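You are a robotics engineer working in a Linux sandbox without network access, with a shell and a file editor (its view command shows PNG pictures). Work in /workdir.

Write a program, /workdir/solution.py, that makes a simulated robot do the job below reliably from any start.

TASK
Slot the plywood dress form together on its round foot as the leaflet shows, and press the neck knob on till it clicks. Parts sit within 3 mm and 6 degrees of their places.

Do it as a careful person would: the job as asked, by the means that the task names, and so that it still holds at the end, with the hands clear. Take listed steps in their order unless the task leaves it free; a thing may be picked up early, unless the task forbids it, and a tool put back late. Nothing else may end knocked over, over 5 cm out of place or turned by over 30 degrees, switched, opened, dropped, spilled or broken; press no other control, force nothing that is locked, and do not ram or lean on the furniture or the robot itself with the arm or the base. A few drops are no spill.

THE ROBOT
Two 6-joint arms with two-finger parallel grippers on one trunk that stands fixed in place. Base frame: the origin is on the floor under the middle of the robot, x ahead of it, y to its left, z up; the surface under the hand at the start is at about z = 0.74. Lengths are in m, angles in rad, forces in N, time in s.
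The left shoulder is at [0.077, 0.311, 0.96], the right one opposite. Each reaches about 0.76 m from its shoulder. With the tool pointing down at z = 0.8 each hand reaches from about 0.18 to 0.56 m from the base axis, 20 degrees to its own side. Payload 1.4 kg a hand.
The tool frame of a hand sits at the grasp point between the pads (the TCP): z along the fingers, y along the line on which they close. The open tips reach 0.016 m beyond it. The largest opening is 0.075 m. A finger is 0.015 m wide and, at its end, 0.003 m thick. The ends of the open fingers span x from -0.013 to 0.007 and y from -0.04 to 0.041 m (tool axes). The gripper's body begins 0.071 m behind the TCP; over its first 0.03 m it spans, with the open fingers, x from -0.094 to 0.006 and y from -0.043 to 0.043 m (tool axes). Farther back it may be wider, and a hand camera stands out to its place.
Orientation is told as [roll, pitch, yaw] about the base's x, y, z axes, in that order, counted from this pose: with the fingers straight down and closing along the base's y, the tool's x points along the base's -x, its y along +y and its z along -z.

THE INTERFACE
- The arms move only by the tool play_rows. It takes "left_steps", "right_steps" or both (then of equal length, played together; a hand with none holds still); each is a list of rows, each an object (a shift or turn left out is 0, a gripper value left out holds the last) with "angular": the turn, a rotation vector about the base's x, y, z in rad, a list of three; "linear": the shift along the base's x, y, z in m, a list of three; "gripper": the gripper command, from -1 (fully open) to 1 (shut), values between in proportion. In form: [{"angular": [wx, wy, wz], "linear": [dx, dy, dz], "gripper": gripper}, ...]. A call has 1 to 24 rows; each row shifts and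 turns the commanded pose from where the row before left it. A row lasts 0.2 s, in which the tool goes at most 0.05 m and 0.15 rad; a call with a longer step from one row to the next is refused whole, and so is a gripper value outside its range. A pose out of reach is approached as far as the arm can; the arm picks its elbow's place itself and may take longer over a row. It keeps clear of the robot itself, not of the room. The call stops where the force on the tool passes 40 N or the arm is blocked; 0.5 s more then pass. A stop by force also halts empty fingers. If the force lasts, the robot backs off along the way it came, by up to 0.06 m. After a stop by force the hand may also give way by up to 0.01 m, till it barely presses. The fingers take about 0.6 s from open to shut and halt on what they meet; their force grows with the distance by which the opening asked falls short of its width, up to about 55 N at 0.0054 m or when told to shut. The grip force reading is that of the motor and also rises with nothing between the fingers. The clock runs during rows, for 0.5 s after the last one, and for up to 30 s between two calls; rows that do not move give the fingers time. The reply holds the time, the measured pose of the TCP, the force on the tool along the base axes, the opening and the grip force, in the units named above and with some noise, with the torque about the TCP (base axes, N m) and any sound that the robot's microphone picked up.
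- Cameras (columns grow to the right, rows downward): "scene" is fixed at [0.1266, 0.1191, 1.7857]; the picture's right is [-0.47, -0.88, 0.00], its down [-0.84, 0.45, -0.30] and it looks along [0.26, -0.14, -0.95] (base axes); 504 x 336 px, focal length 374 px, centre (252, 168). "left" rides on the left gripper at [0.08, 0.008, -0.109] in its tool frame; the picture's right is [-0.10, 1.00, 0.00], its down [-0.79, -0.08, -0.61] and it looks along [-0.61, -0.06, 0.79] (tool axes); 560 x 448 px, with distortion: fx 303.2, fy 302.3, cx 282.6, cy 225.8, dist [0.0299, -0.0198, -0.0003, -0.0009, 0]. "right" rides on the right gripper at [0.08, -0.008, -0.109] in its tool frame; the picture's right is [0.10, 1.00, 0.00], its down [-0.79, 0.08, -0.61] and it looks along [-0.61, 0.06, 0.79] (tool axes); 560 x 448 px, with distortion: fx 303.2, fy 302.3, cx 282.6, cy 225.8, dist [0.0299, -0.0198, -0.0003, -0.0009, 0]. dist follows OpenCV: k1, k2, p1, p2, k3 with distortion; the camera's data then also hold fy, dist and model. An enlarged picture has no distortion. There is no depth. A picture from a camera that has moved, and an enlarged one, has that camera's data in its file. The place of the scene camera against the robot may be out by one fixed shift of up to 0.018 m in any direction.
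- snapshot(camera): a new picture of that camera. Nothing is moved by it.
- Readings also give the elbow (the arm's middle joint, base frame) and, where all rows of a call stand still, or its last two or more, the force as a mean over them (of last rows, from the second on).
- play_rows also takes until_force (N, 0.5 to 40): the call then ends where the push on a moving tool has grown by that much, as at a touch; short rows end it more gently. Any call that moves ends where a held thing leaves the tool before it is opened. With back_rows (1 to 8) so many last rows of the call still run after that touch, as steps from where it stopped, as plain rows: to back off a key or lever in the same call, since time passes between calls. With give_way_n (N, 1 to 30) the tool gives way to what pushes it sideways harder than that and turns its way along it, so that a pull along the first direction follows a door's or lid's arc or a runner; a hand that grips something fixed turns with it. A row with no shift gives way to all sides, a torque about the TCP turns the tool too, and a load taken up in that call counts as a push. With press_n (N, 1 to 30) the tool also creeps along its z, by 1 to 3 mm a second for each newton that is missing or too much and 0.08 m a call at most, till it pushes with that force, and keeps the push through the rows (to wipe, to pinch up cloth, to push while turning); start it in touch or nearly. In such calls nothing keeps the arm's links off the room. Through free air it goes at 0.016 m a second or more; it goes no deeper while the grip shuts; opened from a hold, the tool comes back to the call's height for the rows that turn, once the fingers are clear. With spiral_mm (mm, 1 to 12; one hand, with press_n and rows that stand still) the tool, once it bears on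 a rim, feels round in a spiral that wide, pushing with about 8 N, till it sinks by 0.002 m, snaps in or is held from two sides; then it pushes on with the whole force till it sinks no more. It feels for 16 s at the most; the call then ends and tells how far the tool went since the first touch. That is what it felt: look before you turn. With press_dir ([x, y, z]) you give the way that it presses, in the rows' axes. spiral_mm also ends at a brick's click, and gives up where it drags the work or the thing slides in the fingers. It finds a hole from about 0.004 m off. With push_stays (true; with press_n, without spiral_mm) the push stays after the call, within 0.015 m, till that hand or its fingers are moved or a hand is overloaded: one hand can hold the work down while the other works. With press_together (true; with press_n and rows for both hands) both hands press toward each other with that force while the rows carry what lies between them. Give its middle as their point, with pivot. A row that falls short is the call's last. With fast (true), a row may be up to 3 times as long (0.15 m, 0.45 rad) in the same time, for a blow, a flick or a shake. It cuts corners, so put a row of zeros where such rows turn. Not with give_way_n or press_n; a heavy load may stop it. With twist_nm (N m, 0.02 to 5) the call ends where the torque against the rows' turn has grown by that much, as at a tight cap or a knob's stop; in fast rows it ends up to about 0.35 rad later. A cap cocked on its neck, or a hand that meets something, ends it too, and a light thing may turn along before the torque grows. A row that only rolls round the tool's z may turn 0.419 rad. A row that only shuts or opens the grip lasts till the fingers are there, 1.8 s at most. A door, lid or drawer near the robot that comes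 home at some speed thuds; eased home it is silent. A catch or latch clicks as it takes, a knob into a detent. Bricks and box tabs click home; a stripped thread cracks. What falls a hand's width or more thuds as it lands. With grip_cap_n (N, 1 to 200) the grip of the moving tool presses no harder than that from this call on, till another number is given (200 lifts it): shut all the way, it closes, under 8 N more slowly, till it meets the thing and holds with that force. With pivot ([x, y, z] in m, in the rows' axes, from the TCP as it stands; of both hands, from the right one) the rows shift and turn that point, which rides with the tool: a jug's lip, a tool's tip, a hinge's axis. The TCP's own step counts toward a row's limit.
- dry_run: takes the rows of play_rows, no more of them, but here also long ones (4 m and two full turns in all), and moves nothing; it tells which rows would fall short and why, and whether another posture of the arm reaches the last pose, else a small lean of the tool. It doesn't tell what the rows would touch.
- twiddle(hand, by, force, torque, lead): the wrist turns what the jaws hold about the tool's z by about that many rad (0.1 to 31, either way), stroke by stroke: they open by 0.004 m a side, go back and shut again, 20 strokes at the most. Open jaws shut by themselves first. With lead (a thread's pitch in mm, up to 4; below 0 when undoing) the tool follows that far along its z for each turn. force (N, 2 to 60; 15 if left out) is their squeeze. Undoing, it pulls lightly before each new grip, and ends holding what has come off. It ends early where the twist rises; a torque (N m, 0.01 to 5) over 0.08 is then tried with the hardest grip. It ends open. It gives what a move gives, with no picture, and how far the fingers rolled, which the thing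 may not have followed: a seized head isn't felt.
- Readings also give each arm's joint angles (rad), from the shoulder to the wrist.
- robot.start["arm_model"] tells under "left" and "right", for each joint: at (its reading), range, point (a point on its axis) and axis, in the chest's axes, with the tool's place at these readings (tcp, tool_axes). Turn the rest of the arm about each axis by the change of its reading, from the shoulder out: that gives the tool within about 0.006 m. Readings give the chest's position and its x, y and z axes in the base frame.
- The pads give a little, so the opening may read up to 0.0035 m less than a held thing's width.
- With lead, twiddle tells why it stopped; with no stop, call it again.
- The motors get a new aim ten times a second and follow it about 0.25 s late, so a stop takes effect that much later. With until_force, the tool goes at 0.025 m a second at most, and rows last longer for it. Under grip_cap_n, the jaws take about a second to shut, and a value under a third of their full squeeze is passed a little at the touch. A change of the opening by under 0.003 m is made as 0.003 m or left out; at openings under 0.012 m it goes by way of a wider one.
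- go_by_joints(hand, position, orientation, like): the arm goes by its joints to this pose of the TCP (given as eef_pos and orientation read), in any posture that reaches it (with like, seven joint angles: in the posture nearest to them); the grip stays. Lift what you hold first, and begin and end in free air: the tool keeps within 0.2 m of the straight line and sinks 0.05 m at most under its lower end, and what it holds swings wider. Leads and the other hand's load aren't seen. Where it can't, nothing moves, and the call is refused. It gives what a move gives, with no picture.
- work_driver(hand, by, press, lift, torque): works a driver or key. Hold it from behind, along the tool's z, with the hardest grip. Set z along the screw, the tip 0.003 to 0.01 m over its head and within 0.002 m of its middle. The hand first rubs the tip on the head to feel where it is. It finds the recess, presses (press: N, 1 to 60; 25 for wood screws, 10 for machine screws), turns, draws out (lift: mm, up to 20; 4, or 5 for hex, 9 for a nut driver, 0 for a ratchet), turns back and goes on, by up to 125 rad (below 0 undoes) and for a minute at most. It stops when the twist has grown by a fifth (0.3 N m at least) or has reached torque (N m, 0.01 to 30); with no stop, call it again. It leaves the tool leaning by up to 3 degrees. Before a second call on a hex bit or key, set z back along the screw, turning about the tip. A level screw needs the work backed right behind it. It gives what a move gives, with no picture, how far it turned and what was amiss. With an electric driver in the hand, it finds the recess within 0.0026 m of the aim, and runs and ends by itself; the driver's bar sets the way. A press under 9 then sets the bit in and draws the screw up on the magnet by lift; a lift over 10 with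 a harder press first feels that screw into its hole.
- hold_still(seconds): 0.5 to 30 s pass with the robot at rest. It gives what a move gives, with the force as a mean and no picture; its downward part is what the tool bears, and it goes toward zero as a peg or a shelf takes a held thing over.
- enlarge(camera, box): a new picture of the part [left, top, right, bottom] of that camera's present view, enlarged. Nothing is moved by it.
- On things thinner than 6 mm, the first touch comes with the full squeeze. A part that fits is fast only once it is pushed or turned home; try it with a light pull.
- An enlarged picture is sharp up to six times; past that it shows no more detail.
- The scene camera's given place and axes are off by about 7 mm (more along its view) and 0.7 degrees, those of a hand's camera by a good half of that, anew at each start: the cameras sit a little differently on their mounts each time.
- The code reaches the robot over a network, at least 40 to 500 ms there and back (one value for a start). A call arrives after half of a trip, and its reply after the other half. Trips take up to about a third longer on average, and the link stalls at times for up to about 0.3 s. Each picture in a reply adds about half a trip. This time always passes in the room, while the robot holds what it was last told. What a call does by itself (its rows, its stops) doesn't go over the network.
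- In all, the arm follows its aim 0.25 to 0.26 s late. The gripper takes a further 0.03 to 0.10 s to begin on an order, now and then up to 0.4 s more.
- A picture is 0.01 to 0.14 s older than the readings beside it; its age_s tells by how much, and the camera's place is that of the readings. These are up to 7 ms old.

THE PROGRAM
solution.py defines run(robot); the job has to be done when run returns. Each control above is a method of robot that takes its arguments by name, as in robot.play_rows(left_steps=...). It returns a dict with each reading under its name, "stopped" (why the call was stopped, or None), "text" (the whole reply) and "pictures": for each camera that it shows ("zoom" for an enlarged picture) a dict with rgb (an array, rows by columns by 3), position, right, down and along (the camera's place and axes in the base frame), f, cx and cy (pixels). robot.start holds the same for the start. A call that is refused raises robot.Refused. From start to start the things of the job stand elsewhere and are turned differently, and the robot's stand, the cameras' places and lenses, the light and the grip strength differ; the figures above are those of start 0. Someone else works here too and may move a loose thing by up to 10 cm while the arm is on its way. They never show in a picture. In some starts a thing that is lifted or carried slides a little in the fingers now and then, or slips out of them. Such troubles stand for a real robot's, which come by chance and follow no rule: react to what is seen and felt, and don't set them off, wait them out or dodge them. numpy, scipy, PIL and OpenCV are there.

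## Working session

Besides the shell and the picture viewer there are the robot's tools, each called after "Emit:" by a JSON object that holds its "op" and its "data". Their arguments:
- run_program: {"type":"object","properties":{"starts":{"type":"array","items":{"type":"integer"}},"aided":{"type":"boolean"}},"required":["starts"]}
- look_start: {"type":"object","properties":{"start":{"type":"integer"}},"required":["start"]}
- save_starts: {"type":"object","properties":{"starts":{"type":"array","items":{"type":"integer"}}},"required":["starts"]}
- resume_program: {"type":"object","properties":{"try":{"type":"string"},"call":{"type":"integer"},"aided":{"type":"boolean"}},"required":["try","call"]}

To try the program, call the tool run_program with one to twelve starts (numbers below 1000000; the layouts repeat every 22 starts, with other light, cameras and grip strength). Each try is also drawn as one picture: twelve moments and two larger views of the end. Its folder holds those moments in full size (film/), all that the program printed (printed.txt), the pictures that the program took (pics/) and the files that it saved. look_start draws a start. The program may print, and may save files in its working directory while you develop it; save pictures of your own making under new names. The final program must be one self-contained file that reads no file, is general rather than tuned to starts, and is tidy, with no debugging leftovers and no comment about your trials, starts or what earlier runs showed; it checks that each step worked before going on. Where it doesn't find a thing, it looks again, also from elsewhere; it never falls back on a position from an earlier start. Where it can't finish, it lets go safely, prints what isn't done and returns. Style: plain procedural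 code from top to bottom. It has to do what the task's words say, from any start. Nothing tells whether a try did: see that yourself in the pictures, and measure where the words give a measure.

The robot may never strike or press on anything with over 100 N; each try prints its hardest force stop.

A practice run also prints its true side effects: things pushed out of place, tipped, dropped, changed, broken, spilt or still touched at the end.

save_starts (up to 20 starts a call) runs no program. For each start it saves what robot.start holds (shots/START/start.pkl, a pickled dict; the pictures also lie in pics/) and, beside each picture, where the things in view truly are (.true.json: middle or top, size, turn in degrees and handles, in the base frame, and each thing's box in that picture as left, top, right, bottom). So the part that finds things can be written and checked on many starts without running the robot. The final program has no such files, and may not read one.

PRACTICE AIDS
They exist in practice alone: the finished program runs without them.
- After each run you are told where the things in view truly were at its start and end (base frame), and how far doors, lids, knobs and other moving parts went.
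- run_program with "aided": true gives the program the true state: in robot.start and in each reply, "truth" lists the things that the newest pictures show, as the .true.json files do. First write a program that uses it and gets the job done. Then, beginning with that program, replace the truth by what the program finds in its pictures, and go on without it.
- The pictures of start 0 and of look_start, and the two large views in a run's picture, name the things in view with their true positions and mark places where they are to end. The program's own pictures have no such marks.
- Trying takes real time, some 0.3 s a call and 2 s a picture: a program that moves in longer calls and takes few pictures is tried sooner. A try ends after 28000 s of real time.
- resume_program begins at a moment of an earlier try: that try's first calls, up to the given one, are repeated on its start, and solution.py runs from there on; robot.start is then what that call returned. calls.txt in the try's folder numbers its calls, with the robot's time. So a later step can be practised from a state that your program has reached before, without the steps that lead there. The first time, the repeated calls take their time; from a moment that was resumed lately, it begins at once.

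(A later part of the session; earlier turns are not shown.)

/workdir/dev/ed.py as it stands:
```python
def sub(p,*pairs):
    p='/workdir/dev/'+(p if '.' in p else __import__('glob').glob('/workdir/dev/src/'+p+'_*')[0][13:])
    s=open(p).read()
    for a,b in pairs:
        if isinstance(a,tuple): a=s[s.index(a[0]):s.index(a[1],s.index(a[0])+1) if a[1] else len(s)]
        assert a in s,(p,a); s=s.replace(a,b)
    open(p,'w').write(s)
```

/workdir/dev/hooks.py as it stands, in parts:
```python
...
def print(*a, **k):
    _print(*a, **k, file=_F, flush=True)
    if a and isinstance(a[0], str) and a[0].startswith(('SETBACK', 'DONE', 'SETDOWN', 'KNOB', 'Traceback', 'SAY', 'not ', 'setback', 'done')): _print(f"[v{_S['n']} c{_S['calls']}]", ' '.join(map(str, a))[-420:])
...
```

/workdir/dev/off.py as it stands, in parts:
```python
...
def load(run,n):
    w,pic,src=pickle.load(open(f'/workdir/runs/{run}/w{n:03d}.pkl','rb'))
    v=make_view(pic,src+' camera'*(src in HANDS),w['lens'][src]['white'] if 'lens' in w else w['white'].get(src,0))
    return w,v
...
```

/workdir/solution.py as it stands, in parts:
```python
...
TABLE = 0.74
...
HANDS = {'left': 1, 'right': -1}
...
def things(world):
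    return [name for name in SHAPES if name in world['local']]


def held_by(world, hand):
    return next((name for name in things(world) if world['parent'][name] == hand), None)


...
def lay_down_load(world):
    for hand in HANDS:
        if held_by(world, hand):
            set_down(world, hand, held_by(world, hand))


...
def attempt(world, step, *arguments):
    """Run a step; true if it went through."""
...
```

```bash
cd /workdir/dev; cat src/j_task.py; cat src/h_grips.py
```

```text
# ---------------------------------------------------------------- the job

def pick_to_lay_down(world, name):
    """Pick a part up with a grip by which it can be laid down better, if need be with a spare one."""
    taking = ways_to_move(world, name, where(world, name))
    if not taking and has_fallen(world, name):
        return push(world, name)
    if not taking:
        raise Setback(f'there is no way to take the {name}')
    way = max(taking, key=lambda way: taking[way][0] - abs(abs(way[2][0]) - 90) / 100 + whim(world) * RANDOM.random())
    pick(world, way[1], name, taking[way][1], way[0])


def lay_down_load(world):
    for hand in HANDS:
        if held_by(world, hand):
            set_down(world, hand, held_by(world, hand))


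def ready_knob(world):
    """While the table is still open, lay the knob so that it can be taken safely beside the finished form."""
    for goes_left in (3, 2, 1, 0):
        lay_down_load(world)
        for name in ('foot', 'knob'):
            if name not in things(world):
                search(world, name)
        go_home(world)
        built = built_up_to(world, 'knob')
        seating = ways_to_seat(built, 'knob', seats_for(built, 'knob'), PITCHES)
        if not goes_left or prospect(built, 'knob', where(world, 'knob'), seating) > 0.4:
            return
        pick_to_lay_down(world, 'knob')


def fetch(world, name):
    """Pick a part up, if possible with a grip that serves at its seat."""
    go_home(world)
    if name in PANELS and world['seated']:
        turn_form(world)
    taking = ways_to_take(world, name, PITCHES)
    seating = ways_to_seat(world, name, seats_for(world, name), {key[0] for _, key in taking})
    way, mark = best_way(taking, seating, whim(world))
    if mark < 0.15:
        return pick_to_lay_down(world, name)
    pick(world, way[0], name, taking[way][1], HOLDS[name][2])


def fit(world, hand, name):
    """Seat the part that a hand holds; where its grip does not allow that or it keeps failing, lay it down."""
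    go_home(world)
    seats, around, balls = seats_for(world, name), surroundings(world, hand), holding_balls(name)
    marks = [ease(world, hand, around, balls, tool_for(world, hand, name, T), hover_of(name)) for T in seats]
    world['goes'] += 1
    if max(marks) < 0.1 or world['width'] != HOLDS[name][2] or world['goes'] % 3 == 0:
        return set_down(world, hand, name)
    bring(world, hand, name, seats[np.argmax(marks)])
    lower(world, hand, name)
    let_go(world, hand, name, SEATS[name][0], SEATS[name][3][0] * MM if name in HOOPS else 0.04)
    if not watch(world, hand, name) or not sits(world, name):
        attach(world, name, None)
        raise Setback(f'the {name} did not stay in its seat')
    world['seated'].append(name)


def sits(world, name):
    _, height, aside, angle = misfit(world, name)
    return height < (3.5 if name == 'knob' and not world['clicked'] else 2) and aside < 2.5 and angle < 4


def inspect(world, aside=0):
    """Look at the form with each free hand, so many degrees aside from its shoulder; returns what was seen."""
    seen, spot = set(), middle(world, 'foot') + Z * 0.08
    for hand in free_hands(world, spot):
        go_home(world, [other_hand(hand)])
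        face_spot(world, hand, spot, 0.34, 25, [azimuth(hand, spot) + aside * HANDS[hand]])
        seen |= look(world, hand, form(world))
    return seen


def confirm(world, names, seen):
    """Whether these parts are seen in their seats, if need be from further sides; notes all that is seen."""
    for aside in (35, -35):
        if not all(name in seen and sits(world, name) for name in names):
            seen |= inspect(world, aside)
    return all(name in seen and sits(world, name) for name in names)


def draw_back(world):
    """Take each hand off whatever it was at."""
    for hand in HANDS:
        slacken(world, hand)
        name = held_by(world, hand)
        if name:
            set_fingers(world, hand, 0)
            lift_clear(world, hand, name, 0)
            loosen(world, name, (5, 5, 5, 3, 3, 3))
            look(world, hand, [name])
        elif clearance(surroundings(world, hand), hand_balls(world, hand), where(world, hand)) < 0.02:
            set_fingers(world, hand, world['reply'][hand + '_opening'] + 0.006)
            rise(world, hand, 0.04)


def look_again(world, name):
    """Look at a loose part; forget its place if it is not there, or if it keeps going wrong."""
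    if name in things(world) and not world['parent'][name]:
        spot = middle(world, name)
        hand = free_hands(world, spot)[0]
        go_home(world, [other_hand(hand)])
        face_spot(world, hand, spot, 0.3, 40, [azimuth(hand, spot) / 2])
        if name not in look(world, hand, [name], form(world)) or whim(world) > 0.25:
            forget(world, name)


def form_is_gone(world, seen):
    return len(seen) < len(form(world)) / 2 or 'foot' not in seen and len(seen) < 2


def recover(world, name):
    """Draw the hands back, and find out anew where the part and the form are; a fallen part may cover the form."""
    draw_back(world)
    if 'foot' not in things(world):
        return
    look_again(world, name)
    seen, top = inspect(world), form(world)[-1]
    if form_is_gone(world, seen) and name not in things(world) and find_on_table(world, name, 3):
        seen = inspect(world)
    if form_is_gone(world, seen):
        search_form(world)
    elif top != 'foot' and not confirm(world, [top], seen):
        attach(world, world['seated'].pop(), None)
        look_again(world, top)


def advance(world, name):
    """Do the next thing that brings a part nearer to its seat."""
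    if any(held_by(world, hand) not in (None, name) for hand in HANDS):
        lay_down_load(world)
    elif 'foot' not in things(world):
        search(world, 'foot')
    elif name not in things(world):
        search(world, name)
    elif name in world['seated']:
        press_knob(world)
    elif world['parent'][name] in HANDS:
        fit(world, world['parent'][name], name)
    elif sits(world, name):
        attach(world, name, SEATS[name][0])
        world['seated'].append(name)
    else:
        fetch(world, name)


def last_look(world, seen):
    seen |= inspect(world)
    confirm(world, world['seated'], seen)


def report(world):
    """Have a last look at the form and say what is not done."""
    seen = set()
    if world['seated']:
        attempt(world, last_look, seen)
    unfitted = [name for name in SEATS if name not in world['seated'] or name in seen and not sits(world, name)]
    unseen = [name for name in world['seated'] if name not in seen]
    for what, names in (('not done: not in its seat', unfitted), ('not confirmed by the last look', unseen)):
        if names:
            print(f'{what}: {", ".join(names)}')
    print('done: the knob has clicked' if world['clicked'] else 'not done: the knob has not clicked')


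def attempt(world, step, *arguments):
    """Run a step; true if it went through."""
    try:
        step(world, *arguments)
        return True
    except (Setback, world['robot'].Refused, ValueError) as setback:
        print(f'setback: {setback}')
        world['setbacks'].append(len(world['seated']))
        return False


def run(robot):
    world = new_world(robot)
    wake_up(world)
    attempt(world, survey)
    for _ in range(4):
        if attempt(world, ready_knob):
            break
        attempt(world, recover, 'knob')
    attempt(world, lay_down_load)
    for _ in range(80):
        name = next((name for name in SEATS if name not in world['seated']), 'knob')
        if world['clicked'] or len(world['setbacks']) > 18:
            break
        if not attempt(world, advance, name):
            attempt(world, recover, name)
    for _ in range(3):
        if attempt(world, lay_down_load):
            break
        attempt(world, draw_back)
    report(world)
    attempt(world, go_home)
# ---------------------------------------------------------------- seats and grips

# In the leaflet's order: what each part sits on, how high and turned how far, and the heights above
# that seat at which it is lined up anew because another pair of edges is about to meet.
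SEATS = {
    'short skirt': ('foot', -12, 0, (16, 6, 0)),
    'tall skirt': ('short skirt', 0, 90, (106, 85, 61, 38, 16, 0)),
    'large hoop': ('tall skirt', 28, 0, (103, 28, 9, 0)),
    'middle hoop': ('tall skirt', 54, 0, (77, 26, 9, 0)),
    'small hoop': ('tall skirt', 78, 0, (53, 24, 9, 0)),
    'wide bodice': ('tall skirt', 102, 90, (28, 16, 0)),
    'narrow bodice': ('wide bodice', 24, 90, (68, 44, 28, 0)),
    'knob': ('wide bodice', 76, 0, (16, 2)),
}
# The point between the pads as its distance from the part's axis and its height, and the width there.
HOLDS = {'short skirt': (0, 68, 58), 'tall skirt': (0, 117, 26), 'wide bodice': (0, 86.5, 16),
         'narrow bodice': (0, 63, 16), 'large hoop': (47.8, 3, 12), 'middle hoop': (36.8, 3, 12),
         'small hoop': (0, 3, 64), 'knob': (0, 11, 26)}
# The heights from which on a panel's edges run parallel, with a margin: there it is held when it lies flat.
LEDGES = {'short skirt': 78.7, 'tall skirt': 110, 'wide bodice': 78.7, 'narrow bodice': 54}
# Further heights and widths at which a panel can be taken out of an awkward place.
SPARE_HOLDS = {'short skirt': ((3, 44), (89, 38)), 'tall skirt': ((3, 44), (66, 58)),
               'wide bodice': ((8, 25), (51, 43)), 'narrow bodice': ((5, 27), (48, 24))}
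HOVER = 0.010
PITCHES = range(-100, 101, 5)


def symmetry(name):
    """The least turn about its own axis that leaves a part as good as it was."""
    return 180 if name in PANELS else 90 if name == 'foot' else 0.01


def variants(name, T):
    step = max(symmetry(name), 10)
    return [T @ pose(turn(Z, angle)) for angle in np.arange(0, 360, step)]


def nearest_variant(name, T, near):
    """The pose T turned about its axis, as far as the part's symmetry allows, toward another."""
    R = T[:3, :3].T @ near[:3, :3]
    angle = np.degrees(np.arctan2(R[1, 0] - R[0, 1], R[0, 0] + R[1, 1]))
    return T @ pose(turn(Z, angle - wrapped(angle, symmetry(name))))


def seat_of(world, name):
    base, height, angle, _ = SEATS[name]
    below = where(world, base) if base == 'foot' or base in world['seated'] else seat_of(world, base)
    seat = below @ pose(turn(Z, angle), Z * height * MM)
    return nearest_variant('foot', seat, where(world, name)) if base == 'foot' and name in things(world) else seat


def seats_for(world, name):
    return variants('foot' if SEATS[name][0] == 'foot' else name, seat_of(world, name))


def hover_of(name):
    return SEATS[name][3][0] * MM + HOVER


def open_for(width):
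    return min(WIDEST, (width + 22) * MM)


def grip_at(point, axes):
    return pose(axes, point - axes @ PAD)


def tips_lead(pitch):
    """How many mm toward a flat panel's foot the part of the fingertips reaches that dips down beside its edge."""
    corners = finger_corners(FINGER[:2], 1, 0)[[4, 0, 2, 6]]
    outline = (np.linspace(corners[:-1], corners[1:], 40).reshape(-1, 3) - PAD) @ tool_axes(90, pitch).T / MM
    depths = np.sign(pitch) * outline[:, 1]
    return np.clip(-outline[depths > depths.max() - 3.5, 2].min(), 3, 11)


def grips(name, pitches, flat=False):
    """Poses of the tool in a part's frame, by pitch and side; the fingers close across the part's axis.

    Fingers that point toward a panel's top take it lower, so that their tips do not pass its end.
    """
    radius, height, _ = HOLDS[name]
    heights = [LEDGES[name] + tips_lead(pitch) if flat else height - max(abs(pitch) - 90, 0) / 5.5 * (name in PANELS)
               for pitch in pitches]
    return {(pitch, side): grip_at((X * side + Z * level) * MM, tool_axes(90, pitch))
            for pitch, level in zip(pitches, heights) for side in {radius, -radius}}


def spare_grips(name):
    """For each width, grips that only serve to move a panel: across it at other heights, and on its faces."""
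    slants = [(pitch, side) for pitch in range(-180, 180, 10) for side in (1, -1)]
    points, found = SHAPES[name]['edges'][:, :3] - middle_of(name), {4: {}}
    for height, width in SPARE_HOLDS[name]:
        found[width] = {(pitch, side): grip_at(Z * height * MM, tool_axes(90 * side, pitch)) for pitch, side in slants}
    for pitch, side in slants:
        axes = tool_axes(90 + 90 * side, pitch)
        entry = (points @ axes[:, 2])[np.abs(points @ axes[:, 0]) < 0.006].min()
        found[4][pitch, side] = grip_at(middle_of(name) + axes[:, 2] * (entry + 0.009), axes)
    return found


def off_the_floor(name, T, G, balls):
    """The tool's pose for a grip on a part, raised till the fingertips just reach the floor or pass over a rail."""
    floor = apply(T, SHAPES[name]['edges'][:, :3])[:, 2].min()
    depth = floor - apply(T @ G, balls[balls[:, 2] > 0, :3])[:, 2].min()
    if floor < TABLE + 0.012:
        return shifted(T @ G, Z * np.clip(depth, 0, 7 * MM))
    return shifted(T @ G, Z * np.clip(depth + 3 * MM, 0, 10 * MM) * (name in PANELS))


def closing_balls(name, width):
    """The open hand as balls; for a panel, which may lie among others, with the tips' way till they meet it."""
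    balls = [gripper_balls(opening) for opening in np.linspace(open_for(width), width * MM, 1 + 2 * (name in PANELS))]
    return np.concatenate([balls[0], *(each[each[:, 2] > -0.01] for each in balls[1:])])


def holding_balls(name):
    return gripper_balls((HOLDS[name][2] + 2) * MM)


def ease(world, hand, around, balls, T, lift):
    """From 0 to 1, how well a hand can be at this pose and on the way straight up from it."""
    margin = min(joints_for(world, hand, shifted(T, Z * height))[1] for height in (0, lift))
    if margin < 0.004:
        return 0
    gap = min(clearance(around, balls, shifted(T, Z * height)) for height in (0.005, 0.015, 0.03, lift))
    reach, room = np.tanh(margin / 0.02), np.tanh(max(gap, 0) / 0.004)
    return 0.8 * min(reach, room) + 0.2 * reach * room


def trust(world, hand, name, tool):
    """From 0 to 1: the less, the oftener a grip like this one has missed the part."""
    offsets = [apart(tool, T) for *who, T in world['misses'] if who == [hand, name]]
    return 0.35 ** sum(distance < 35 and angle < 14 for distance, angle in offsets)


def ways_to_hold(world, name, poses, choice, balls, lift, hands=HANDS):
    """For each hand and grip, the easiest way of holding the part at one of these poses: its ease and the tool's pose.

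    The fingers must pass between the blocks under a hoop.
    """
    ways = {}
    on_blocks = name in HOOPS and name not in world['last_seen'] and abs(poses[0][2, 3] - TABLE - 0.017) < 0.005
    blocks = wrapped(heading_of(where(world, 'hoop board')[:3, 0]), 90) if 'hoop board' in things(world) else 0
    for hand in hands:
        around = surroundings(world, hand, [name])
        for key, G in choice.items():
            tools = [off_the_floor(name, T, G, balls) for T in poses
                     if (T @ G)[2, 2] < 0.3 and abs((T @ G)[2, 1]) < 0.5 and arm_joints(hand, T @ G)[1] > -0.01]
            tools = [T for T in tools if not on_blocks or abs(wrapped(heading_of(T[:3, 1]) - 90 - blocks, 180)) < 12]
            marks = [ease(world, hand, around, balls, T, lift) * (1 - abs(T[2, 1])) * trust(world, hand, name, T)
                     for T in tools]
            if max(marks, default=0) > 0.1:
                ways[hand, key] = max(marks), tools[np.argmax(marks)]
    return ways


def lies_flat(name, T):
    return name in PANELS and askew(name, T) < 20


def ways_to_take(world, name, pitches, T=None):
    poses = variants(name, where(world, name) if T is None else T)
    choice = grips(name, pitches, lies_flat(name, poses[0]))
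    return ways_to_hold(world, name, poses, choice, closing_balls(name, HOLDS[name][2]), 0.04)


def ways_to_move(world, name, T):
    """By width, hand and grip, all ways of picking up a part that lies at this pose, the spare grips marked down."""
    found = {(HOLDS[name][2], *way): each for way, each in ways_to_take(world, name, range(-145, 146, 5), T).items()}
    for width, choice in spare_grips(name).items() if name in PANELS else ():
        ways = ways_to_hold(world, name, [T], choice, closing_balls(name, width), 0.04)
        found.update({(width, *way): (mark - 0.4, tool) for way, (mark, tool) in ways.items()})
    return found


def ways_to_seat(world, name, seats, pitches, hands=HANDS):
    return ways_to_hold(world, name, seats, grips(name, pitches), holding_balls(name), hover_of(name), hands)


def best_way(taking, seating, whim=0):
    """The way of taking a part that serves best at its seat too, and a mark from 0 to 1 for it."""
    marks = {way: (0.9 * min(taking[way][0], seating[way][0]) + 0.1 * max(taking[way][0], seating[way][0]))
             / (1 + abs(way[1][0] - 42) / 80) for way in taking if way in seating}
    way = max(marks, key=lambda way: marks[way] + whim * RANDOM.random(), default=None)
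    return way, marks.get(way, 0)


def whim(world):
    """How much chance has a say in a choice: the more, the oftener the present part has gone wrong."""
    return min(0.1 * world['setbacks'].count(len(world['seated'])), 0.4)


def built_up_to(world, name):
    """A copy of the world in which all parts before this one sit in their seats."""
    built = dict(world, local=dict(world['local']), parent=dict(world['parent']), seated=list(world['seated']))
    for each in list(SEATS)[len(world['seated']):list(SEATS).index(name)]:
        base, height, angle, _ = SEATS[each]
        built['local'][each], built['parent'][each] = pose(turn(Z, angle), Z * height * MM), base
        built['seated'].append(each)
    return built


def prospect(world, name, T, seating):
    """From 0 to 1, how well a part that lies at this pose can be taken and seated."""
    crowding = np.clip(np.linalg.norm((T - where(world, 'foot'))[:2, 3]) / 0.05 - 2, 0.2, 1)
    return crowding * best_way(ways_to_take(world, name, {key[0] for _, key in seating}, T), seating)[1]


def askew(name, axes):
    """How many degrees a part with these axes is from lying so that it can be taken well."""
    tilt = np.degrees(np.arccos(np.clip(axes[2, 1 if name in PANELS else 2], -1, 1)))
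    return min(tilt, abs(tilt - (90 if name == 'knob' else 180)))


def lying(name, axes, spot):
    """The pose of a part with these axes that lies on a spot."""
    return pose(axes, spot - axes @ middle_of(name) * [1, 1, 0] - Z * (SHAPES[name]['edges'][:, :3] @ axes[2]).min())
```

```bash
cd /workdir/dev; cat src/g_finding.py
```

```text
# ---------------------------------------------------------------- finding things

# Spots that together show the table in front of the robot, and those beside it to which a thing may roll.
SPOTS = [np.array([x, y, TABLE + 0.02]) for x in (0.54, 0.38) for y in (0.05, 0.3, -0.2, -0.42)]
OUTSKIRTS = [np.array([x, y, TABLE + 0.02]) for x in (0.5, 0.3) for y in (0.55, -0.6)]


def rests(name, disorder):
    """The ways a thing may lie: as it was laid out (disorder 0), fallen flat (1) or leaning anyhow (2).

    Each is its axes, the height of what it lies on, its leeway in degrees and mm, and whether it stands in its rail.
    """
    yaws = [turn(Z, angle) for angle in range(0, 360, 15)]
    if name == 'foot':
        return [(R, 0, 0.05, 0.3, False) for R in yaws[:6]]
    if name in BOARDS:
        return [(turn(Z, angle), 0, 0.05, 0.3, False) for angle in range(0, 180, 10)]
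    if name == 'knob':
        tipped = [R @ turn(Y, tilt) for tilt in (90, 138) for R in yaws] + [R @ turn(Y, 22) for R in yaws[::3]]
        return [(R, 4, 8, 5, False) for R in [np.eye(3), turn(Y, 180)] + tipped]
    if name in HOOPS:
        leaning = [(R @ turn(X, tilt), 4, 8, 8, False) for R in yaws for tilt in (20, 40, 60, 80)]
        return ([(np.eye(3), 16, 0.3, 0.5, False)], [(np.eye(3), 8, 8, 8, False)], leaning)[disorder]
    faces = [np.eye(3), turn(Z, 180)][:1 + (name == 'narrow bodice')]
    racked = [(R @ F, 8, 1, 0.5, True) for R in yaws[:12] for F in faces]
    flat = [(R @ turn(X, 90) @ F, 5, 10, 8, False) for R in yaws for F in faces]
    leaning = [(R @ turn(X, tilt) @ turn(Y, roll) @ F, 4, 10, 8, False)
               for R in yaws for tilt in (5, 35, 62) for roll in range(0, 360, 20) for F in faces]
    return (racked, flat, leaning)[disorder]


def best_places(view, into, name, ways, grid, step):
    """For each way of lying, the place over the table where colour and outline fit best; the best ones first."""
    colour, found = likeness(view, SHAPES[name]['colour']), []
    for axes, floor, lean, rise, racked in ways if len(grid) else ():
        centre = grid.mean(0)
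        T = lying(name, axes, centre + Z * (TABLE + floor * MM))
        edges, skin = facing(name, into @ T, racked)
        if len(skin) < 5:
            continue
        shifts = ((grid - centre) @ into[:3, :3].T)[:, None].astype(np.float32)
        probes = apply(into @ T, thinned(skin, 13)[:, :3]).astype(np.float32)
        hues = look_up(colour, project(view, probes + shifts)).mean(1)
        keep, edges = np.nonzero(hues > 0.4)[0], thinned(edges, 70)
        if len(keep):
            blur = max(1.5, 0.7 * step * view['f'] / (into @ T)[2, 3])
            marks = np.minimum(hues[keep], 0.8) * nearness(view, apply(into @ T, edges[:, :3]) + shifts[keep],
                                                           edge_normals(into @ T, edges, shifts[keep])[1], blur)
            found.append((marks.max(), shifted(T, grid[keep[marks.argmax()]] - centre), lean, rise, racked))
    found.sort(key=lambda entry: -entry[0])
    return [entry[1:] for entry in found if entry[0] > 0.3]


def guesses_on_table(world, view, name, disorder=0):
    """Likely poses of a thing on the table, each with its leeway."""
    into, step = inverse(where(world, view['camera'])), max(0.0025, radius_of(name) / 10)
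    grid = np.mgrid[0.2:0.71:step, -0.75:0.72:step, 0:1].reshape(3, -1).T
    for other in things(world):
        distance = np.linalg.norm((grid - middle(world, other))[:, :2], axis=1)
        if other in BOARDS.get(name, ()):
            grid = grid[distance < 0.13]
        elif other != name and other not in BOARDS:
            grid = grid[distance > 0.4 * radius_of(other)]
    spots = apply(into, grid + Z * (TABLE + 0.014))
    reach = 2 * int(0.5 * radius_of(name) * view['f'] / np.median(np.abs(spots[:, 2]))) + 9
    colour = cv2.dilate(likeness(view, SHAPES[name]['colour']), np.ones((reach, reach)))
    grid = grid[in_picture(view, spots, -20) & (look_up(colour, project(view, spots)) > 0.6)]
    if name == 'knob':
        grid = grid[in_sight(view, apply(into, grid + Z * (TABLE + 0.018)), screens(world, view['camera'], name))]
        for board, stands in world['stands'].items():
            for solid in stands:
                grid = grid[outline_distance(solid, apply(inverse(where(world, board)), grid)) > 0.004]
    return best_places(view, into, name, rests(name, disorder), grid, step)


def guesses_on_form(world, view, name):
    """Poses in and above a part's seat, each with its leeway; a hoop may also hang aslant."""
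    seats = seats_for(world, name)[:2 if name in ('short skirt', 'narrow bodice') else 1]
    guesses = [(shifted(seat, Z * height), 2 + 5 * (height > 0), 2 + 6 * (height > 0), False)
               for seat in seats for height in np.arange(0, hover_of(name), 0.015)]
    if name in HOOPS:
        grid = np.mgrid[-0.04:0.04:0.004, -0.04:0.04:0.004, 0.02:0.12:0.004].reshape(3, -1).T
        into, axis = inverse(where(world, view['camera'])), seats[0][:3, 3] * [1, 1, 0]
        guesses += best_places(view, into, name, rests(name, 2), grid + axis, 0.004)[:16]
    return guesses


def find_in(world, view, name, guesses, least_share, least_mark):
    """Try guesses of a thing's pose against a view and take in the best; true if it was there."""
    camera, matches = view['camera'], []
    into, others = inverse(where(world, camera)), screens(world, camera, name)
    for T, lean, rise, racked in guesses:
        centre, play = apply(T, middle_of(name)), 1.5 + radius_of(name) / 12 / MM
        match = measure(view, name, into @ T, about(T, centre, (lean + 2.5, lean + 2.5, 8, play, play, rise + 4)),
                        racked, others)
        mark = match['support'] * min(1, match['colour'] / 0.7)
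        if mark > least_mark and match['share'] > least_share and match['skin'] > 10:
            matches.append((mark, match, T, about(T, centre, (lean, lean, 30, 50, 50, rise)), racked))
    if not matches:
        return False
    _, match, T, covariance, racked = max(matches, key=lambda entry: entry[0])
    put(world, name, T, None, covariance)
    absorb(world, camera, name, match['pose'], match['noise'])
    (world['racked'].add if racked else world['racked'].discard)(name)
    return True


def find(world, view, name, disorder=0):
    """Search the table in a view for a thing; how the small knob lies is told from an enlarged picture."""
    guesses, tried = guesses_on_table(world, view, name, disorder), []
    if name != 'knob':
        return find_in(world, view, name, guesses[:4 + 4 * disorder], 0.5 if name in BOARDS else 0.65,
                       0.8 if disorder else 0.7)
    for spot in (apply(guess[0], middle_of(name)) for guess in guesses):
        if len(tried) < 3 and all(np.linalg.norm(spot - other) > 0.02 for other in tried):
            tried.append(spot)
            close = take_view(world, view['camera'].split()[0], star(spot, 0.035))
            if find_in(world, close, name, guesses_on_table(world, close, name)[:12], 0.75, 0.8):
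                return True
    return False


def form(world):
    return ['foot', *world['seated']]


def find_form(world, view, stood):
    """Search a view for the foot with all that sits on it, around where it stood; true if most of it was there."""
    camera, guesses = view['camera'], []
    grid = np.mgrid[-0.12:0.121:0.004, -0.12:0.121:0.004, 0:1].reshape(3, -1).T
    shifts = (grid @ where(world, camera)[:3, :3])[:, None]
    for angle in range(-90, 90, 10):
        world['local']['foot'], marks = swivel(stood[:3, 3], angle) @ stood, -abs(angle) / 3000
        for name in form(world):
            T = relative(world, camera, name)[0]
            edges = thinned(visible(view, name, T, False, screens(world, camera, name))[0], 50)
            if len(edges):
                near = nearness(view, apply(T, edges[:, :3]) + shifts, edge_normals(T, edges, shifts)[1], 3)
                marks = marks + near / len(form(world))
        guesses.append((np.max(marks), shifted(where(world, 'foot'), grid[np.argmax(marks)])))
    for _, T in sorted(guesses, key=lambda guess: -guess[0])[:3]:
        put(world, 'foot', T, None, about(T, T[:3, 3], (0.05, 0.05, 5, 5, 5, 0.5)))
        if sum(observe(world, view, name) for name in form(world)) > 0.6 * len(form(world)):
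            return True
    world['local']['foot'] = stood
    return False


def forget(world, name):
    world['last_seen'][name] = middle(world, name)
    del world['local'][name]


def view_spot(world, source, spot, radius):
    """A view of the table round a spot, from above."""
    if source in HANDS:
        go_home(world, [other_hand(source)])
        face_spot(world, source, spot, 0.18 + radius, 50, [azimuth(source, spot) / 2])
    view = take_view(world, source, spot + np.r_[np.c_[circle(radius, 12), np.zeros(12)], [(X + Z) * radius * 0.65]])
    for name in things(world):
        observe(world, view, name)
    return view


def free_hands(world, spot):
    """The hands that hold nothing, the nearer one to a spot first."""
    return sorted((hand for hand in HANDS if not held_by(world, hand)), key=lambda hand: -HANDS[hand] * spot[1])


def likely_spot(world, name):
    """Where a thing was last seen, else amid the things that belong with it."""
    fellows = next((parts for board, parts in BOARDS.items() if name in (board, *parts)), ())
    spots = [middle(world, each) for each in fellows if each in things(world) and each not in world['seated']]
    return world['last_seen'].get(name, np.mean(spots or SPOTS[:1], axis=0))


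def table_views(world, near, radius):
    """Views round a spot and then all over the table, with every camera and never twice from the same standpoint."""
    near = np.clip(near, (0.34, -0.5, 0), (0.62, 0.5, TABLE + 0.02))
    for choice, wider in ((0, 0), (-1, 0.05)):
        for spot in [near] + sorted(SPOTS + OUTSKIRTS, key=lambda spot: np.linalg.norm(spot - near)):
            spot = spot + RANDOM.normal(0, (0.015, 0.03, 0)) * (1 if spot is not near else 0.4)
            for source in (free_hands(world, spot)[choice * (abs(spot[1]) < 0.25)], 'scene'):
                yield view_spot(world, source, spot, radius + wider)


def find_on_table(world, name, count=None):
    """Search so many views for a thing, starting where it is likely to be; true if it was found."""
    views = islice(table_views(world, likely_spot(world, name), max(0.13, radius_of(name))), count)
    disorders = range(name in HOOPS and name in world['last_seen'], 3 if name in PANELS + HOOPS else 1)
    return any(find(world, view, name, disorder) for view in views for disorder in disorders)


def survey(world):
    """Look over the table with both hands' cameras, look again for what is missing, and note what the parts rest on."""
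    go_home(world)
    order = ('foot', 'tall skirt', 'short skirt', 'wide bodice', 'narrow bodice', *HOOPS, *BOARDS, 'knob')
    for spot in SPOTS:
        missing = [name for name in order if name not in things(world)]
        if set(missing) <= set(BOARDS):
            break
        view = view_spot(world, free_hands(world, spot)[0], spot, 0.18)
        for name in missing:
            if name not in BOARDS or len(set(BOARDS[name]) & set(things(world))) > 1:
                find(world, view, name)
    for name in order:
        if name not in things(world):
            find_on_table(world, name, 2 if name in BOARDS else 8)
    for board, height in zip(BOARDS, (12, 8)):
        loops = [loop + relative(world, board, name)[0][:2, 3] / MM for name in BOARDS[board]
                 if {board, name} <= set(things(world)) for loop in STANDS[name]]
        world['stands'][board] = [slab(loops, 0, height)] if loops else []


def form_views(world, spot):
    """Views of a spot over the form with every camera, never twice from the same standpoint."""
    for aside, elevation in ((0, 30), (0, 70), (40, 50), (-40, 50)):
        for hand in free_hands(world, spot):
            go_home(world, [other_hand(hand)])
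            heading = azimuth(hand, spot) + aside * HANDS[hand] + RANDOM.normal(0, 8)
            face_spot(world, hand, spot, 0.3, elevation, [heading])
            yield take_view(world, hand, star(spot, 0.1))
    go_home(world)
    yield take_view(world, 'scene', star(spot, 0.1))


def find_on_form(world, name, count=None):
    """Search so many views for a part that has fallen onto the form; true if it was found."""
    for view in islice(form_views(world, seat_of(world, name)[:3, 3] + Z * hover_of(name) / 2), count):
        for each in form(world):
            observe(world, view, each)
        if find_in(world, view, name, guesses_on_form(world, view, name), 0.35, 0.7):
            return True
    return False


def search(world, name):
    """Look for a lost thing, first briefly where it is likely to be and then everywhere."""
    due = name in SEATS and SEATS[name][0] in form(world)
    by_form = due and np.linalg.norm((likely_spot(world, name) - middle(world, 'foot'))[:2]) < 0.08
    if not (by_form and find_on_form(world, name, 4) or find_on_table(world, name, 4)
            or due and find_on_form(world, name) or find_on_table(world, name)):
        raise Setback(f'the {name} cannot be found')


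def search_form(world):
    """Find the foot anew after it was moved."""
    stood = where(world, 'foot')
    world['last_seen']['foot'] = stood[:3, 3]
    if not world['seated']:
        return search(world, 'foot')
    for hand in free_hands(world, stood[:3, 3]):
        spot = stood[:3, 3] + Z * 0.05
        go_home(world, [other_hand(hand)])
        face_spot(world, hand, spot, 0.42, 45, [azimuth(hand, spot)])
        if find_form(world, take_view(world, hand, star(spot, 0.18)), stood):
            return
    raise Setback('the form cannot be found')


def free_spots(world, hand, radius):
    """Bare spots of the table in front of a hand, the roomiest and handiest first."""
    spots = np.mgrid[0.35:0.52:0.04, -0.3:0.31:0.04, TABLE:1].reshape(3, -1).T
    view = view_spot(world, 'scene', spots.mean(0), 0.32)
    seen = apply(inverse(where(world, 'scene')), spots)
    bare = look_up(view['distances'].min(0), project(view, seen)) * seen[:, 2] / view['f']
    solids = surroundings(world, hand)[0]
    room = np.min([solid_distance(solid, apply(into, spots)) for into, solid, _, _ in solids], axis=0)
    marks = np.minimum(room, radius + 0.07) + np.minimum(bare, radius + 0.02)
    return spots[np.argsort(np.abs(spots[:, 1] - 0.1 * HANDS[hand]) / 10 - marks)]


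def wake_up(world):
    """Note each camera's lens and calibrate those on the hands."""
    for source in ('scene', *HANDS):
        picture = world['robot'].start['pictures'][source]
        world['lens'][source] = dict(f=picture['f'], centre=np.array([picture['cx'], picture['cy']]),
                                     size=np.array(picture['rgb'].shape[1::-1]), white=white_of(picture))
        if source in HANDS and not calibrate_camera(world, source, picture):
            print(f'the {source} camera could not be calibrated')
```

```bash
cd /workdir/dev; cat src/i_handling.py; cat src/a_geometry.py | head -60; cat ed.py; cat build.sh
```

```text
# ---------------------------------------------------------------- handling

def tool_for(world, hand, name, T):
    """The tool's pose that brings the part it holds to this pose."""
    return T @ inverse(relative(world, hand, name)[0])


def approach(world, hand, name, tool, width):
    """Come down on a part under the hand's own camera, till it is between the open fingers."""
    G = inverse(where(world, name)) @ tool
    set_fingers(world, hand, open_for(width))
    travel(world, hand, shifted(tool, Z * 0.04))
    for height in (0.02, 0):
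        for _ in range(3):
            if name not in look(world, hand, [name], things(world) if height else ()):
                raise Setback(f'the {name} is not where it was')
            goal = shifted(nearest_variant(name, where(world, name), tool @ inverse(G)) @ G, Z * height)
            if np.linalg.norm((goal - where(world, hand))[:2, 3]) < 0.004:
                break
            settle(world, hand, shifted(goal, Z * 0.02), 1.5)
        nudge(world, hand, goal)
    if name not in HOOPS and look(world, hand, [name]):
        goal = nearest_variant(name, where(world, name), tool @ inverse(G)) @ G
    settle(world, hand, goal, 1)


def has_fallen(world, name):
    return name in PANELS and name not in world['racked'] and name not in world['seated']


def take(world, hand, name, tool, width):
    """Shut the fingers on a part.

    Only their corners meet a fallen panel: they bear lightly on what it lies on, and shut gently so that it stays.
    """
    world['misses'].append((hand, name, tool))
    approach(world, hand, name, tool, width)
    if lies_flat(name, where(world, name)):
        move(world, hand, [{'linear': [0, 0, -0.0025]}] * 2)
    world['width'], world['goes'], gently = width, 0, has_fallen(world, name)
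    opening = (shut_gently(world, hand) if gently else set_fingers(world, hand, 0)) / MM
    if not max(1, min(width - 5, width * (0.55 if gently else 1))) < opening < width + 3:
        set_fingers(world, hand, open_for(width))
        raise Setback(f'the fingers did not close on the {name} as they should')
    if gently:
        loosen(world, name, (2, 2, 3, 7, 7, 2))
        look(world, hand, [name])
    world['misses'].pop()


def lift_clear(world, hand, name, least):
    """Raise a held part by so much, or till it hovers if it is on the form."""
    _, height, aside, _ = misfit(world, name)
    rise(world, hand, max(least, (hover_of(name) - height * MM) * (aside < 30)))


def pick(world, hand, name, tool, width):
    """Take a part, lift it clear and see how it sits in the fingers."""
    take(world, hand, name, tool, width)
    attach(world, name, hand)
    world['P'] += 1.5 ** 2 * unrest(world, name)
    world['racked'].discard(name)
    lift_clear(world, hand, name, 0.04)
    look(world, hand, [name])


def watch(world, hand, name):
    """Look at a part and the one beneath it with the other hand's camera and the holder's; true if both are there."""
    base = SEATS[name][0]
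    above = min(where(world, name)[2, 3], seat_of(world, name)[2, 3] + SEATS[name][3][0] * MM) - 0.06
    sights = [look(world, each, [name, base], form(world), above) for each in (other_hand(hand), hand)]
    return any(name in seen and len(seen) > 1 for seen in sights) and any(base in seen for seen in sights)


def misfit(world, name):
    """A part's seat, its height above it and its distance from the seat's axis in mm, and the angle between them."""
    T = where(world, name)
    seat = nearest_variant(name, seat_of(world, name), T)
    offset = (inverse(seat) @ T)[:3, 3] / MM
    return seat, offset[2], np.hypot(*offset[:2]), apart(seat, T)[1]


def bring(world, hand, name, seat):
    """Carry a part to hover over its seat, and bring the other hand's camera to watch."""
    top = hover_of(name)
    travel(world, hand, tool_for(world, hand, name, shifted(seat, Z * top)))
    heading = heading_of(where(world, hand)[:3, 1]) - 90
    elevation = (25, 40, 15)[round(10 * whim(world)) % 3]
    face_spot(world, other_hand(hand), seat[:3, 3] + Z * (top / 2 + 0.02), 0.27, elevation,
              [heading + 60 * HANDS[hand], heading + 120 * HANDS[hand]], top)


def lower(world, hand, name):
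    """Lower a part into its seat stop by stop; push on where it rubs, draw back and line it up anew where it jams.

    Where the part beneath clings to it and has come up with it, it is not lifted any further.
    """
    base, stops, level, goes, jams = SEATS[name][0], SEATS[name][3], 0, 0, 0
    for _ in range(40):
        if not watch(world, hand, name):
            raise Setback(f'the {name} is not to be seen over the {base}')
        seat, height, aside, angle = misfit(world, name)
        arrived = not level or height < stops[level] + 2.5
        if arrived and level == len(stops) - 1:
            return
        goes += arrived
        lined_up = (level or goes > 1) and aside < 0.8 and angle < 0.8 or goes > (1 if level else 4)
        if arrived and lined_up:
            level, goes = level + 1, 0
        goal = tool_for(world, hand, name, seat @ pose(place=Z * (stops[level] - (level == len(stops) - 1)) * MM))
        if arrived and not lined_up:
            if lag(world, hand) > 8:
                slacken(world, hand)
            lift = 0 if base in SEATS and misfit(world, base)[1] > 2 else 0.01
            settle(world, hand, goal, 1 if level else 0.6, relative(world, hand, name)[0][:3, 3], lift)
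        elif arrived or lag(world, hand) < 12:
            nudge(world, hand, goal, 0.005, 50)
        elif jams < 3:
            level, goes, jams = level - 1, 0, jams + 1
            slacken(world, hand)
            rise(world, hand, max(stops[level] - height, 5) * MM)
        else:
            break
    raise Setback(f'the {name} would not go into its seat')


def let_go(world, hand, name, parent, lift):
    if lag(world, hand) > 5:
        slacken(world, hand)
    attach(world, name, parent)
    set_fingers(world, hand, (world['width'] + (5 if HOLDS[name][0] else 14)) * MM)
    world['P'] += unrest(world, name)
    rise(world, hand, lift)


def ways_to_lay(world, hand, name, spot):
    """For each heading, the flattest pose in which a hand can easily put its part on a spot, and the tool's pose.

    A panel that is held by its faces is let lean, so that it falls flat.
    """
    G, around = relative(world, hand, name)[0], surroundings(world, hand)
    balls, lean = gripper_balls(open_for(world['width'])), turn(X, 25 if world['width'] < 5 else 0)
    for heading in range(-120, 121, 20):
        turned = [tool_axes(heading, pitch) @ lean @ G[:3, :3] for pitch in range(-45, 50, 3)]
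        for axes in sorted((R for R in turned if askew(name, R) < 75), key=lambda R: askew(name, R)):
            T = lying(name, axes, spot)
            tool = off_the_floor(name, T, inverse(G), balls)
            mark = ease(world, hand, around, balls, tool, 0.04)
            if mark > 0.6:
                yield mark, T, tool
                break


def set_down(world, hand, name):
    """Lay a part on a free spot, turned so that a new grip can bring it to its seat."""
    built, options = built_up_to(world, name), []
    seating = ways_to_seat(built, name, seats_for(built, name), PITCHES[1::2])
    for spot in free_spots(world, hand, radius_of(name))[:16:2]:
        for mark, T, tool in ways_to_lay(world, hand, name, spot):
            slant = askew(name, T)
            outlook = prospect(built, name, T, seating) if slant < 16 else 0
            options.append((outlook + mark / 5 - slant / 100 + whim(world) * RANDOM.random(), tool))
        if any(mark > 0.7 + whim(world) for mark, _ in options):
            break
    if not options:
        raise Setback(f'there is no way to lay the {name} down')
    tool = max(options, key=lambda option: option[0])[1]
    travel(world, hand, shifted(tool, Z * 0.03))
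    nudge(world, hand, shifted(tool, -Z * MM), 0.004, 25)
    let_go(world, hand, name, None, 0.06)
    forget(world, name)
    find(world, take_view(world, hand, star(world['last_seen'][name], radius_of(name) + 0.05)), name, 1)


def ways_to_push(world, name, shift):
    """For each hand, poses in which the shut fingertips stand just behind a panel that is to be shifted so."""
    points, tips = apply(where(world, name), SHAPES[name]['edges'][:, :3]), gripper_balls(0)[:, :3]
    in_line = points[np.abs((points - middle(world, name)) @ np.cross(Z, unit(shift))) < 0.008]
    spot = in_line[np.argmin(in_line @ (unit(shift) + Z))] - 0.015 * unit(shift)
    for hand in HANDS:
        for aside, pitch in product((-30, 0, 30), (5, 20, 35)):
            axes = tool_axes(azimuth(hand, spot) + aside, pitch)
            yield hand, pose(axes, spot - axes @ (tips[np.argmin(tips @ axes[2])] * [1, 0, 1]))


def best_push(world, name):
    """The hand, its pose and the shift by which a fallen panel is best pushed to where a grip reaches it."""
    T, balls, options = where(world, name), gripper_balls(0), []
    outline = np.c_[thinned(SHAPES[name]['edges'], 60)[:, :3], np.zeros(60)]
    around = {hand: surroundings(world, hand, [name]) for hand in HANDS}
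    for shift in np.c_[np.r_[circle(0.025, 12), circle(0.05, 18), circle(0.09, 18)], np.zeros(48)]:
        stages, ways = np.linspace(0 * shift, shift, 5), list(ways_to_push(world, name, shift))
        marks = [min(ease(world, hand, around[hand], balls, shifted(tool, 1.2 * stage), 0.04) for stage in stages)
                 for hand, tool in ways]
        hand, tool = ways[np.argmax(marks)]
        room = min(clearance(around[hand], outline, shifted(T, stage + Z * 0.004)) for stage in stages[1:])
        if max(marks) > 0.5 and room > 0:
            options += [(mark - 4 * shift[0] + whim(world) * RANDOM.random(), hand, tool, shift)
                        for mark, _ in ways_to_move(world, name, shifted(T, shift)).values()]
    if not options:
        raise Setback(f'there is no way to take the {name}')
    return max(options, key=lambda option: option[0])[1:]


def push(world, name):
    """Push a fallen panel that no grip reaches to where one does."""
    hand, tool, shift = best_push(world, name)
    start = middle(world, name)
    travel(world, hand, shifted(tool, Z * 0.04))
    look(world, hand, [name], things(world))
    tool = shifted(tool, middle(world, name) - start)
    set_fingers(world, hand, 0)
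    nudge(world, hand, tool)
    settle(world, hand, tool, 1.5)
    nudge(world, hand, shifted(tool, shift + 0.01 * unit(shift)), 0.005, 25)
    slacken(world, hand)
    rise(world, hand, 0.05)
    world['local'][name] = shifted(where(world, name), shift)
    forget(world, name)


def best_turn(world, handle):
    """The least turn of the form after which all further panels can be brought to it: angle, hand and tool's pose."""
    pitches, holding, options = range(20, 71, 10), ways_to_take(world, handle, range(30, 61, 10)), []
    anyhow = {(hand, (50, 0)): (1, None) for hand in HANDS}
    taking = {name: ways_to_take(world, name, pitches) or anyhow
              for name in PANELS if name in things(world) and name not in world['seated']}
    for angle in sorted(range(-48, 49, 4), key=abs):
        swing, worst = swivel(where(world, 'foot')[:3, 3], angle), 1
        for name, ways in taking.items():
            seats, hands = [swing @ T for T in seats_for(world, name)], {hand for hand, _ in ways}
            worst = min(worst, best_way(ways, ways_to_seat(world, name, seats, pitches, hands))[1])
        turners = [(min(mark, 50 * joints_for(world, hand, shifted(swing @ T, Z * 0.04))[1]), hand, T)
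                   for (hand, _), (mark, T) in holding.items()]
        mark, hand, tool = max(turners, key=lambda turner: turner[0], default=(-1, None, None))
        toll = 0.15 + abs(angle) / 300 + 0.25 * (abs(world['turned'] + angle) > 28)
        options.append((min(worst, 3 * mark) - toll if angle else worst, angle, hand, tool))
        if options[-1][0] > 0.55:
            break
    return max(options, key=lambda option: option[0])[1:]


def turn_form(world):
    """Turn the foot by the taller skirt panel in it, if the arms cannot serve it as it stands."""
    handle = world['seated'][:2][-1]
    angle, hand, tool = best_turn(world, handle)
    if not angle:
        return
    take(world, hand, handle, tool, HOLDS[handle][2])
    start, foot = where(world, hand), where(world, 'foot')
    swings = [swivel(foot[:3, 3], part) for part in np.linspace(0, angle, abs(angle) // 2 + 1)]
    play(world, hand, follow([aim_for(world, hand, swing @ start) for swing in swings], 0.01))
    world['local']['foot'], world['turned'] = swings[-1] @ foot, world['turned'] + angle
    loosen(world, 'foot', (0, 0, 2, 2, 2, 0))
    let_go(world, hand, handle, SEATS[handle][0], 0.04)
    if handle not in look(world, hand, [handle, 'foot'], world['seated']):
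        raise Setback('the form is not where it was turned to')
    go_home(world)


def press_knob(world):
    """Grip the knob where it rests on the neck and press it straight down, harder each time, till it clicks."""
    go_home(world)
    ways = ways_to_take(world, 'knob', range(20, 71, 5))
    if not ways:
        raise Setback('there is no grip for pressing the knob')
    hand, grip = max(ways, key=lambda way: ways[way][0] - way[1][0] / 80)
    take(world, hand, 'knob', ways[hand, grip][1], HOLDS['knob'][2])
    for force in (18, 23, 29):
        joints = arm_joints(hand, world['told'][hand])[0]
        aims = [arm_chain(hand, joints + pressing(hand, joints) * part)[2] for part in np.linspace(0, force, 12)]
        heard = str(play(world, hand, follow(aims + aims[::-1], 0.045)).get('heard'))
        if 'snap' in heard or 'click' in heard:
            world['clicked'] = True
            break
    let_go(world, hand, 'knob', SEATS['knob'][0], 0.04)
    if not world['clicked']:
        raise Setback('the knob did not click')


"""Slot the plywood dress form together on its foot and press the neck knob on.

Every part is known by its outline. One Kalman filter holds the poses of the parts together with the
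errors of both arms and cameras; each picture is matched against the outlines and fed into it.
One hand carries a part while the camera of the other watches the joint.
Poses are 4 x 4 matrices in metres; outlines, spreads and angles are written in mm and degrees.
"""
from itertools import islice, product

import cv2
import numpy as np
from scipy.spatial import ConvexHull
from scipy.spatial.transform import Rotation

MM = 0.001
X, Y, Z = np.eye(3)
RANDOM = np.random.default_rng(0)


class Setback(Exception):
    """A step went wrong in a way that calls for a fresh look and another go."""


# ---------------------------------------------------------------- geometry

def unit(v):
    return v / np.maximum(np.linalg.norm(v, axis=-1, keepdims=True), 1e-12)


def spin(vector):
    return cv2.Rodrigues(np.asarray(vector, float))[0]


def turn(axis, degrees):
    return spin(np.radians(degrees) * axis)


def pose(axes=np.eye(3), place=(0, 0, 0)):
    T = np.eye(4)
    T[:3, :3], T[:3, 3] = axes, place
    return T


def inverse(T):
    return pose(T[:3, :3].T, -T[:3, :3].T @ T[:3, 3])


def apply(T, points):
    return np.asarray(points) @ T[:3, :3].T + T[:3, 3]


def shifted(T, step):
    return pose(T[:3, :3], T[:3, 3] + step)


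def swivel(centre, degrees):
    """The move that turns things about an upright line."""
    return pose(place=centre) @ pose(turn(Z, degrees)) @ pose(place=-centre)


def sub(p,*pairs):
    p='/workdir/dev/'+(p if '.' in p else __import__('glob').glob('/workdir/dev/src/'+p+'_*')[0][13:])
    s=open(p).read()
    for a,b in pairs:
        if isinstance(a,tuple): a=s[s.index(a[0]):s.index(a[1],s.index(a[0])+1) if a[1] else len(s)]
        assert a in s,(p,a); s=s.replace(a,b)
    open(p,'w').write(s)
#!/bin/bash
# build.sh [test file | final]
cd /workdir/dev
cat src/*.py > core.py
if [ "$1" = final ]; then cp core.py ../solution.py; else cat core.py hooks.py $1 > ../solution.py; fi
python3 -c "import ast;ast.parse(open('/workdir/solution.py').read())"
```

```bash
cd /workdir/dev; grep -n "TABLE =" -B3 -A3 src/*.py; export PYTHONPATH=$PYTHONPATH:/workdir/dev
python3 - <<'E'
import json,glob
ys=[]
for f in glob.glob('/workdir/shots/*/pics/*scene.true.json'):
    d=json.load(open(f))
    items=d if isinstance(d,list) else d.get('things',d)
    for t in (items if isinstance(items,list) else items.values()):
        p=t.get('middle') or t.get('top')
        if p: ys.append((round(p[1],3),t.get('name'),f.split('/')[3]))
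ys.sort(); print(len(ys)); print(ys[:12]); print(ys[-12:])
E
```

```text
src/b_shapes.py-135-# Hues as the logarithms of red over green and of green over blue, then the tolerance of each.
src/b_shapes.py-136-HUES = {'orange': (0.33, 0.35, 0.15, 0.17), 'tan': (0.2, 0.31, 0.12, 0.16), 'pink': (0.42, -0.08, 0.19, 0.16),
src/b_shapes.py-137-        'teal': (-0.27, -0.07, 0.19, 0.16), 'yellow': (0.23, 0.74, 0.16, 0.36), 'white': (0.03, 0.04, 0.13, 0.16)}
src/b_shapes.py:138:TABLE = 0.74
src/b_shapes.py-139-
src/b_shapes.py-140-
src/b_shapes.py-141-def middle_of(name):
0
[]
[]
```

```bash
cd /workdir; ls; ls shots | head -30; ls shots/1 shots/1/pics 2>/dev/null; f=$(find shots -name '*.true.json' | head -1); echo $f; head -c 700 $f
```

```text
dev
pics
runs
shots
solution.py
start0
0
1
10
11
12
13
14
15
16
17
18
19
2
3
4
5
6
7
8
9
shots/1:
pics
start.pkl

shots/1/pics:
000_left.json
000_left.png
000_left.true.json
000_right.json
000_right.png
000_right.true.json
000_scene.json
000_scene.png
000_scene.true.json
shots/3/pics/000_scene.true.json
{"time_s": 0.0, "things": [{"name": "weighted round foot", "centre": [0.466, 0.088, 0.751], "size": [0.12, 0.12, 0.022], "yaw": 70.0, "tilt": 0, "foot_top_z": [0.74, 0.762], "box": [208, 168, 261, 221]}, {"name": "short skirt panel", "centre": [0.474, 0.344, 0.799], "size": [0.106, 0.004, 0.102], "yaw": -101.0, "tilt": 0, "foot_top_z": [0.748, 0.85], "box": [128, 269, 158, 294]}, {"name": "tall skirt panel", "centre": [0.626, 0.313, 0.811], "size": [0.106, 0.004, 0.126], "yaw": -101.0, "tilt": 0, "foot_top_z": [0.748, 0.874], "box": [88, 205, 132, 235]}, {"name": "wide bodice panel", "centre": [0.562, 0.377, 0.792], "size": [0.054, 0.004, 0.088], "yaw": -101.0, "tilt": 0, "foot_top_z": [0.74
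```

```bash
cd /workdir/dev; export PYTHONPATH=$PYTHONPATH:/workdir/dev
python3 - <<'E'
import json,glob
ys=[]
for f in glob.glob('/workdir/shots/*/pics/*scene.true.json'):
    for t in json.load(open(f))['things']:
        ys.append((t['centre'][1],t['name'],f.split('/')[3]))
ys.sort(); print(len(ys)); print(ys[:6]); print(ys[-6:])
from ed import sub
sub('b',("TABLE = 0.74\n","TABLE = 0.74\n# How far to either side a hand may go; a wall may stand beyond.\nSIDE = 0.62\n"))
sub('f',('''stay from the table and all around."""''','''stay from the table and all around."""'''),
 ("    gap = (points[:, 2] - radii).min() - TABLE\n","    gap = (np.minimum(points[:, 2] - TABLE, SIDE - np.abs(points[:, 1])) - radii).min()\n"))
sub('j',('''    if any(held_by(world, hand) not in (None, name) for hand in HANDS):
        lay_down_load(world)
''','''    if any(held_by(world, hand) not in (None, name) for hand in HANDS):
        if name not in things(world):
            attempt(world, find_on_table, name, 12)
        lay_down_load(world)
'''))
E
awk 'length>120' src/*.py; ./build.sh final; wc -l ../solution.py; grep -n "hook\|truth" ../solution.py | head; cp -r src src_054
```

```text
234
[(-0.495, 'cardboard base', '5'), (-0.461, 'cardboard base', '14'), (-0.461, 'cardboard base', '17'), (-0.457, 'cardboard base', '11'), (-0.457, 'cardboard base', '13'), (-0.449, 'cardboard base', '19')]
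[(0.377, 'wide bodice panel', '3'), (0.383, 'tall skirt panel', '15'), (0.384, 'wide bodice panel', '7'), (0.385, 'dress panel board', '15'), (0.387, 'short skirt panel', '15'), (0.435, 'wide bodice panel', '15')]
2072 ../solution.py
```

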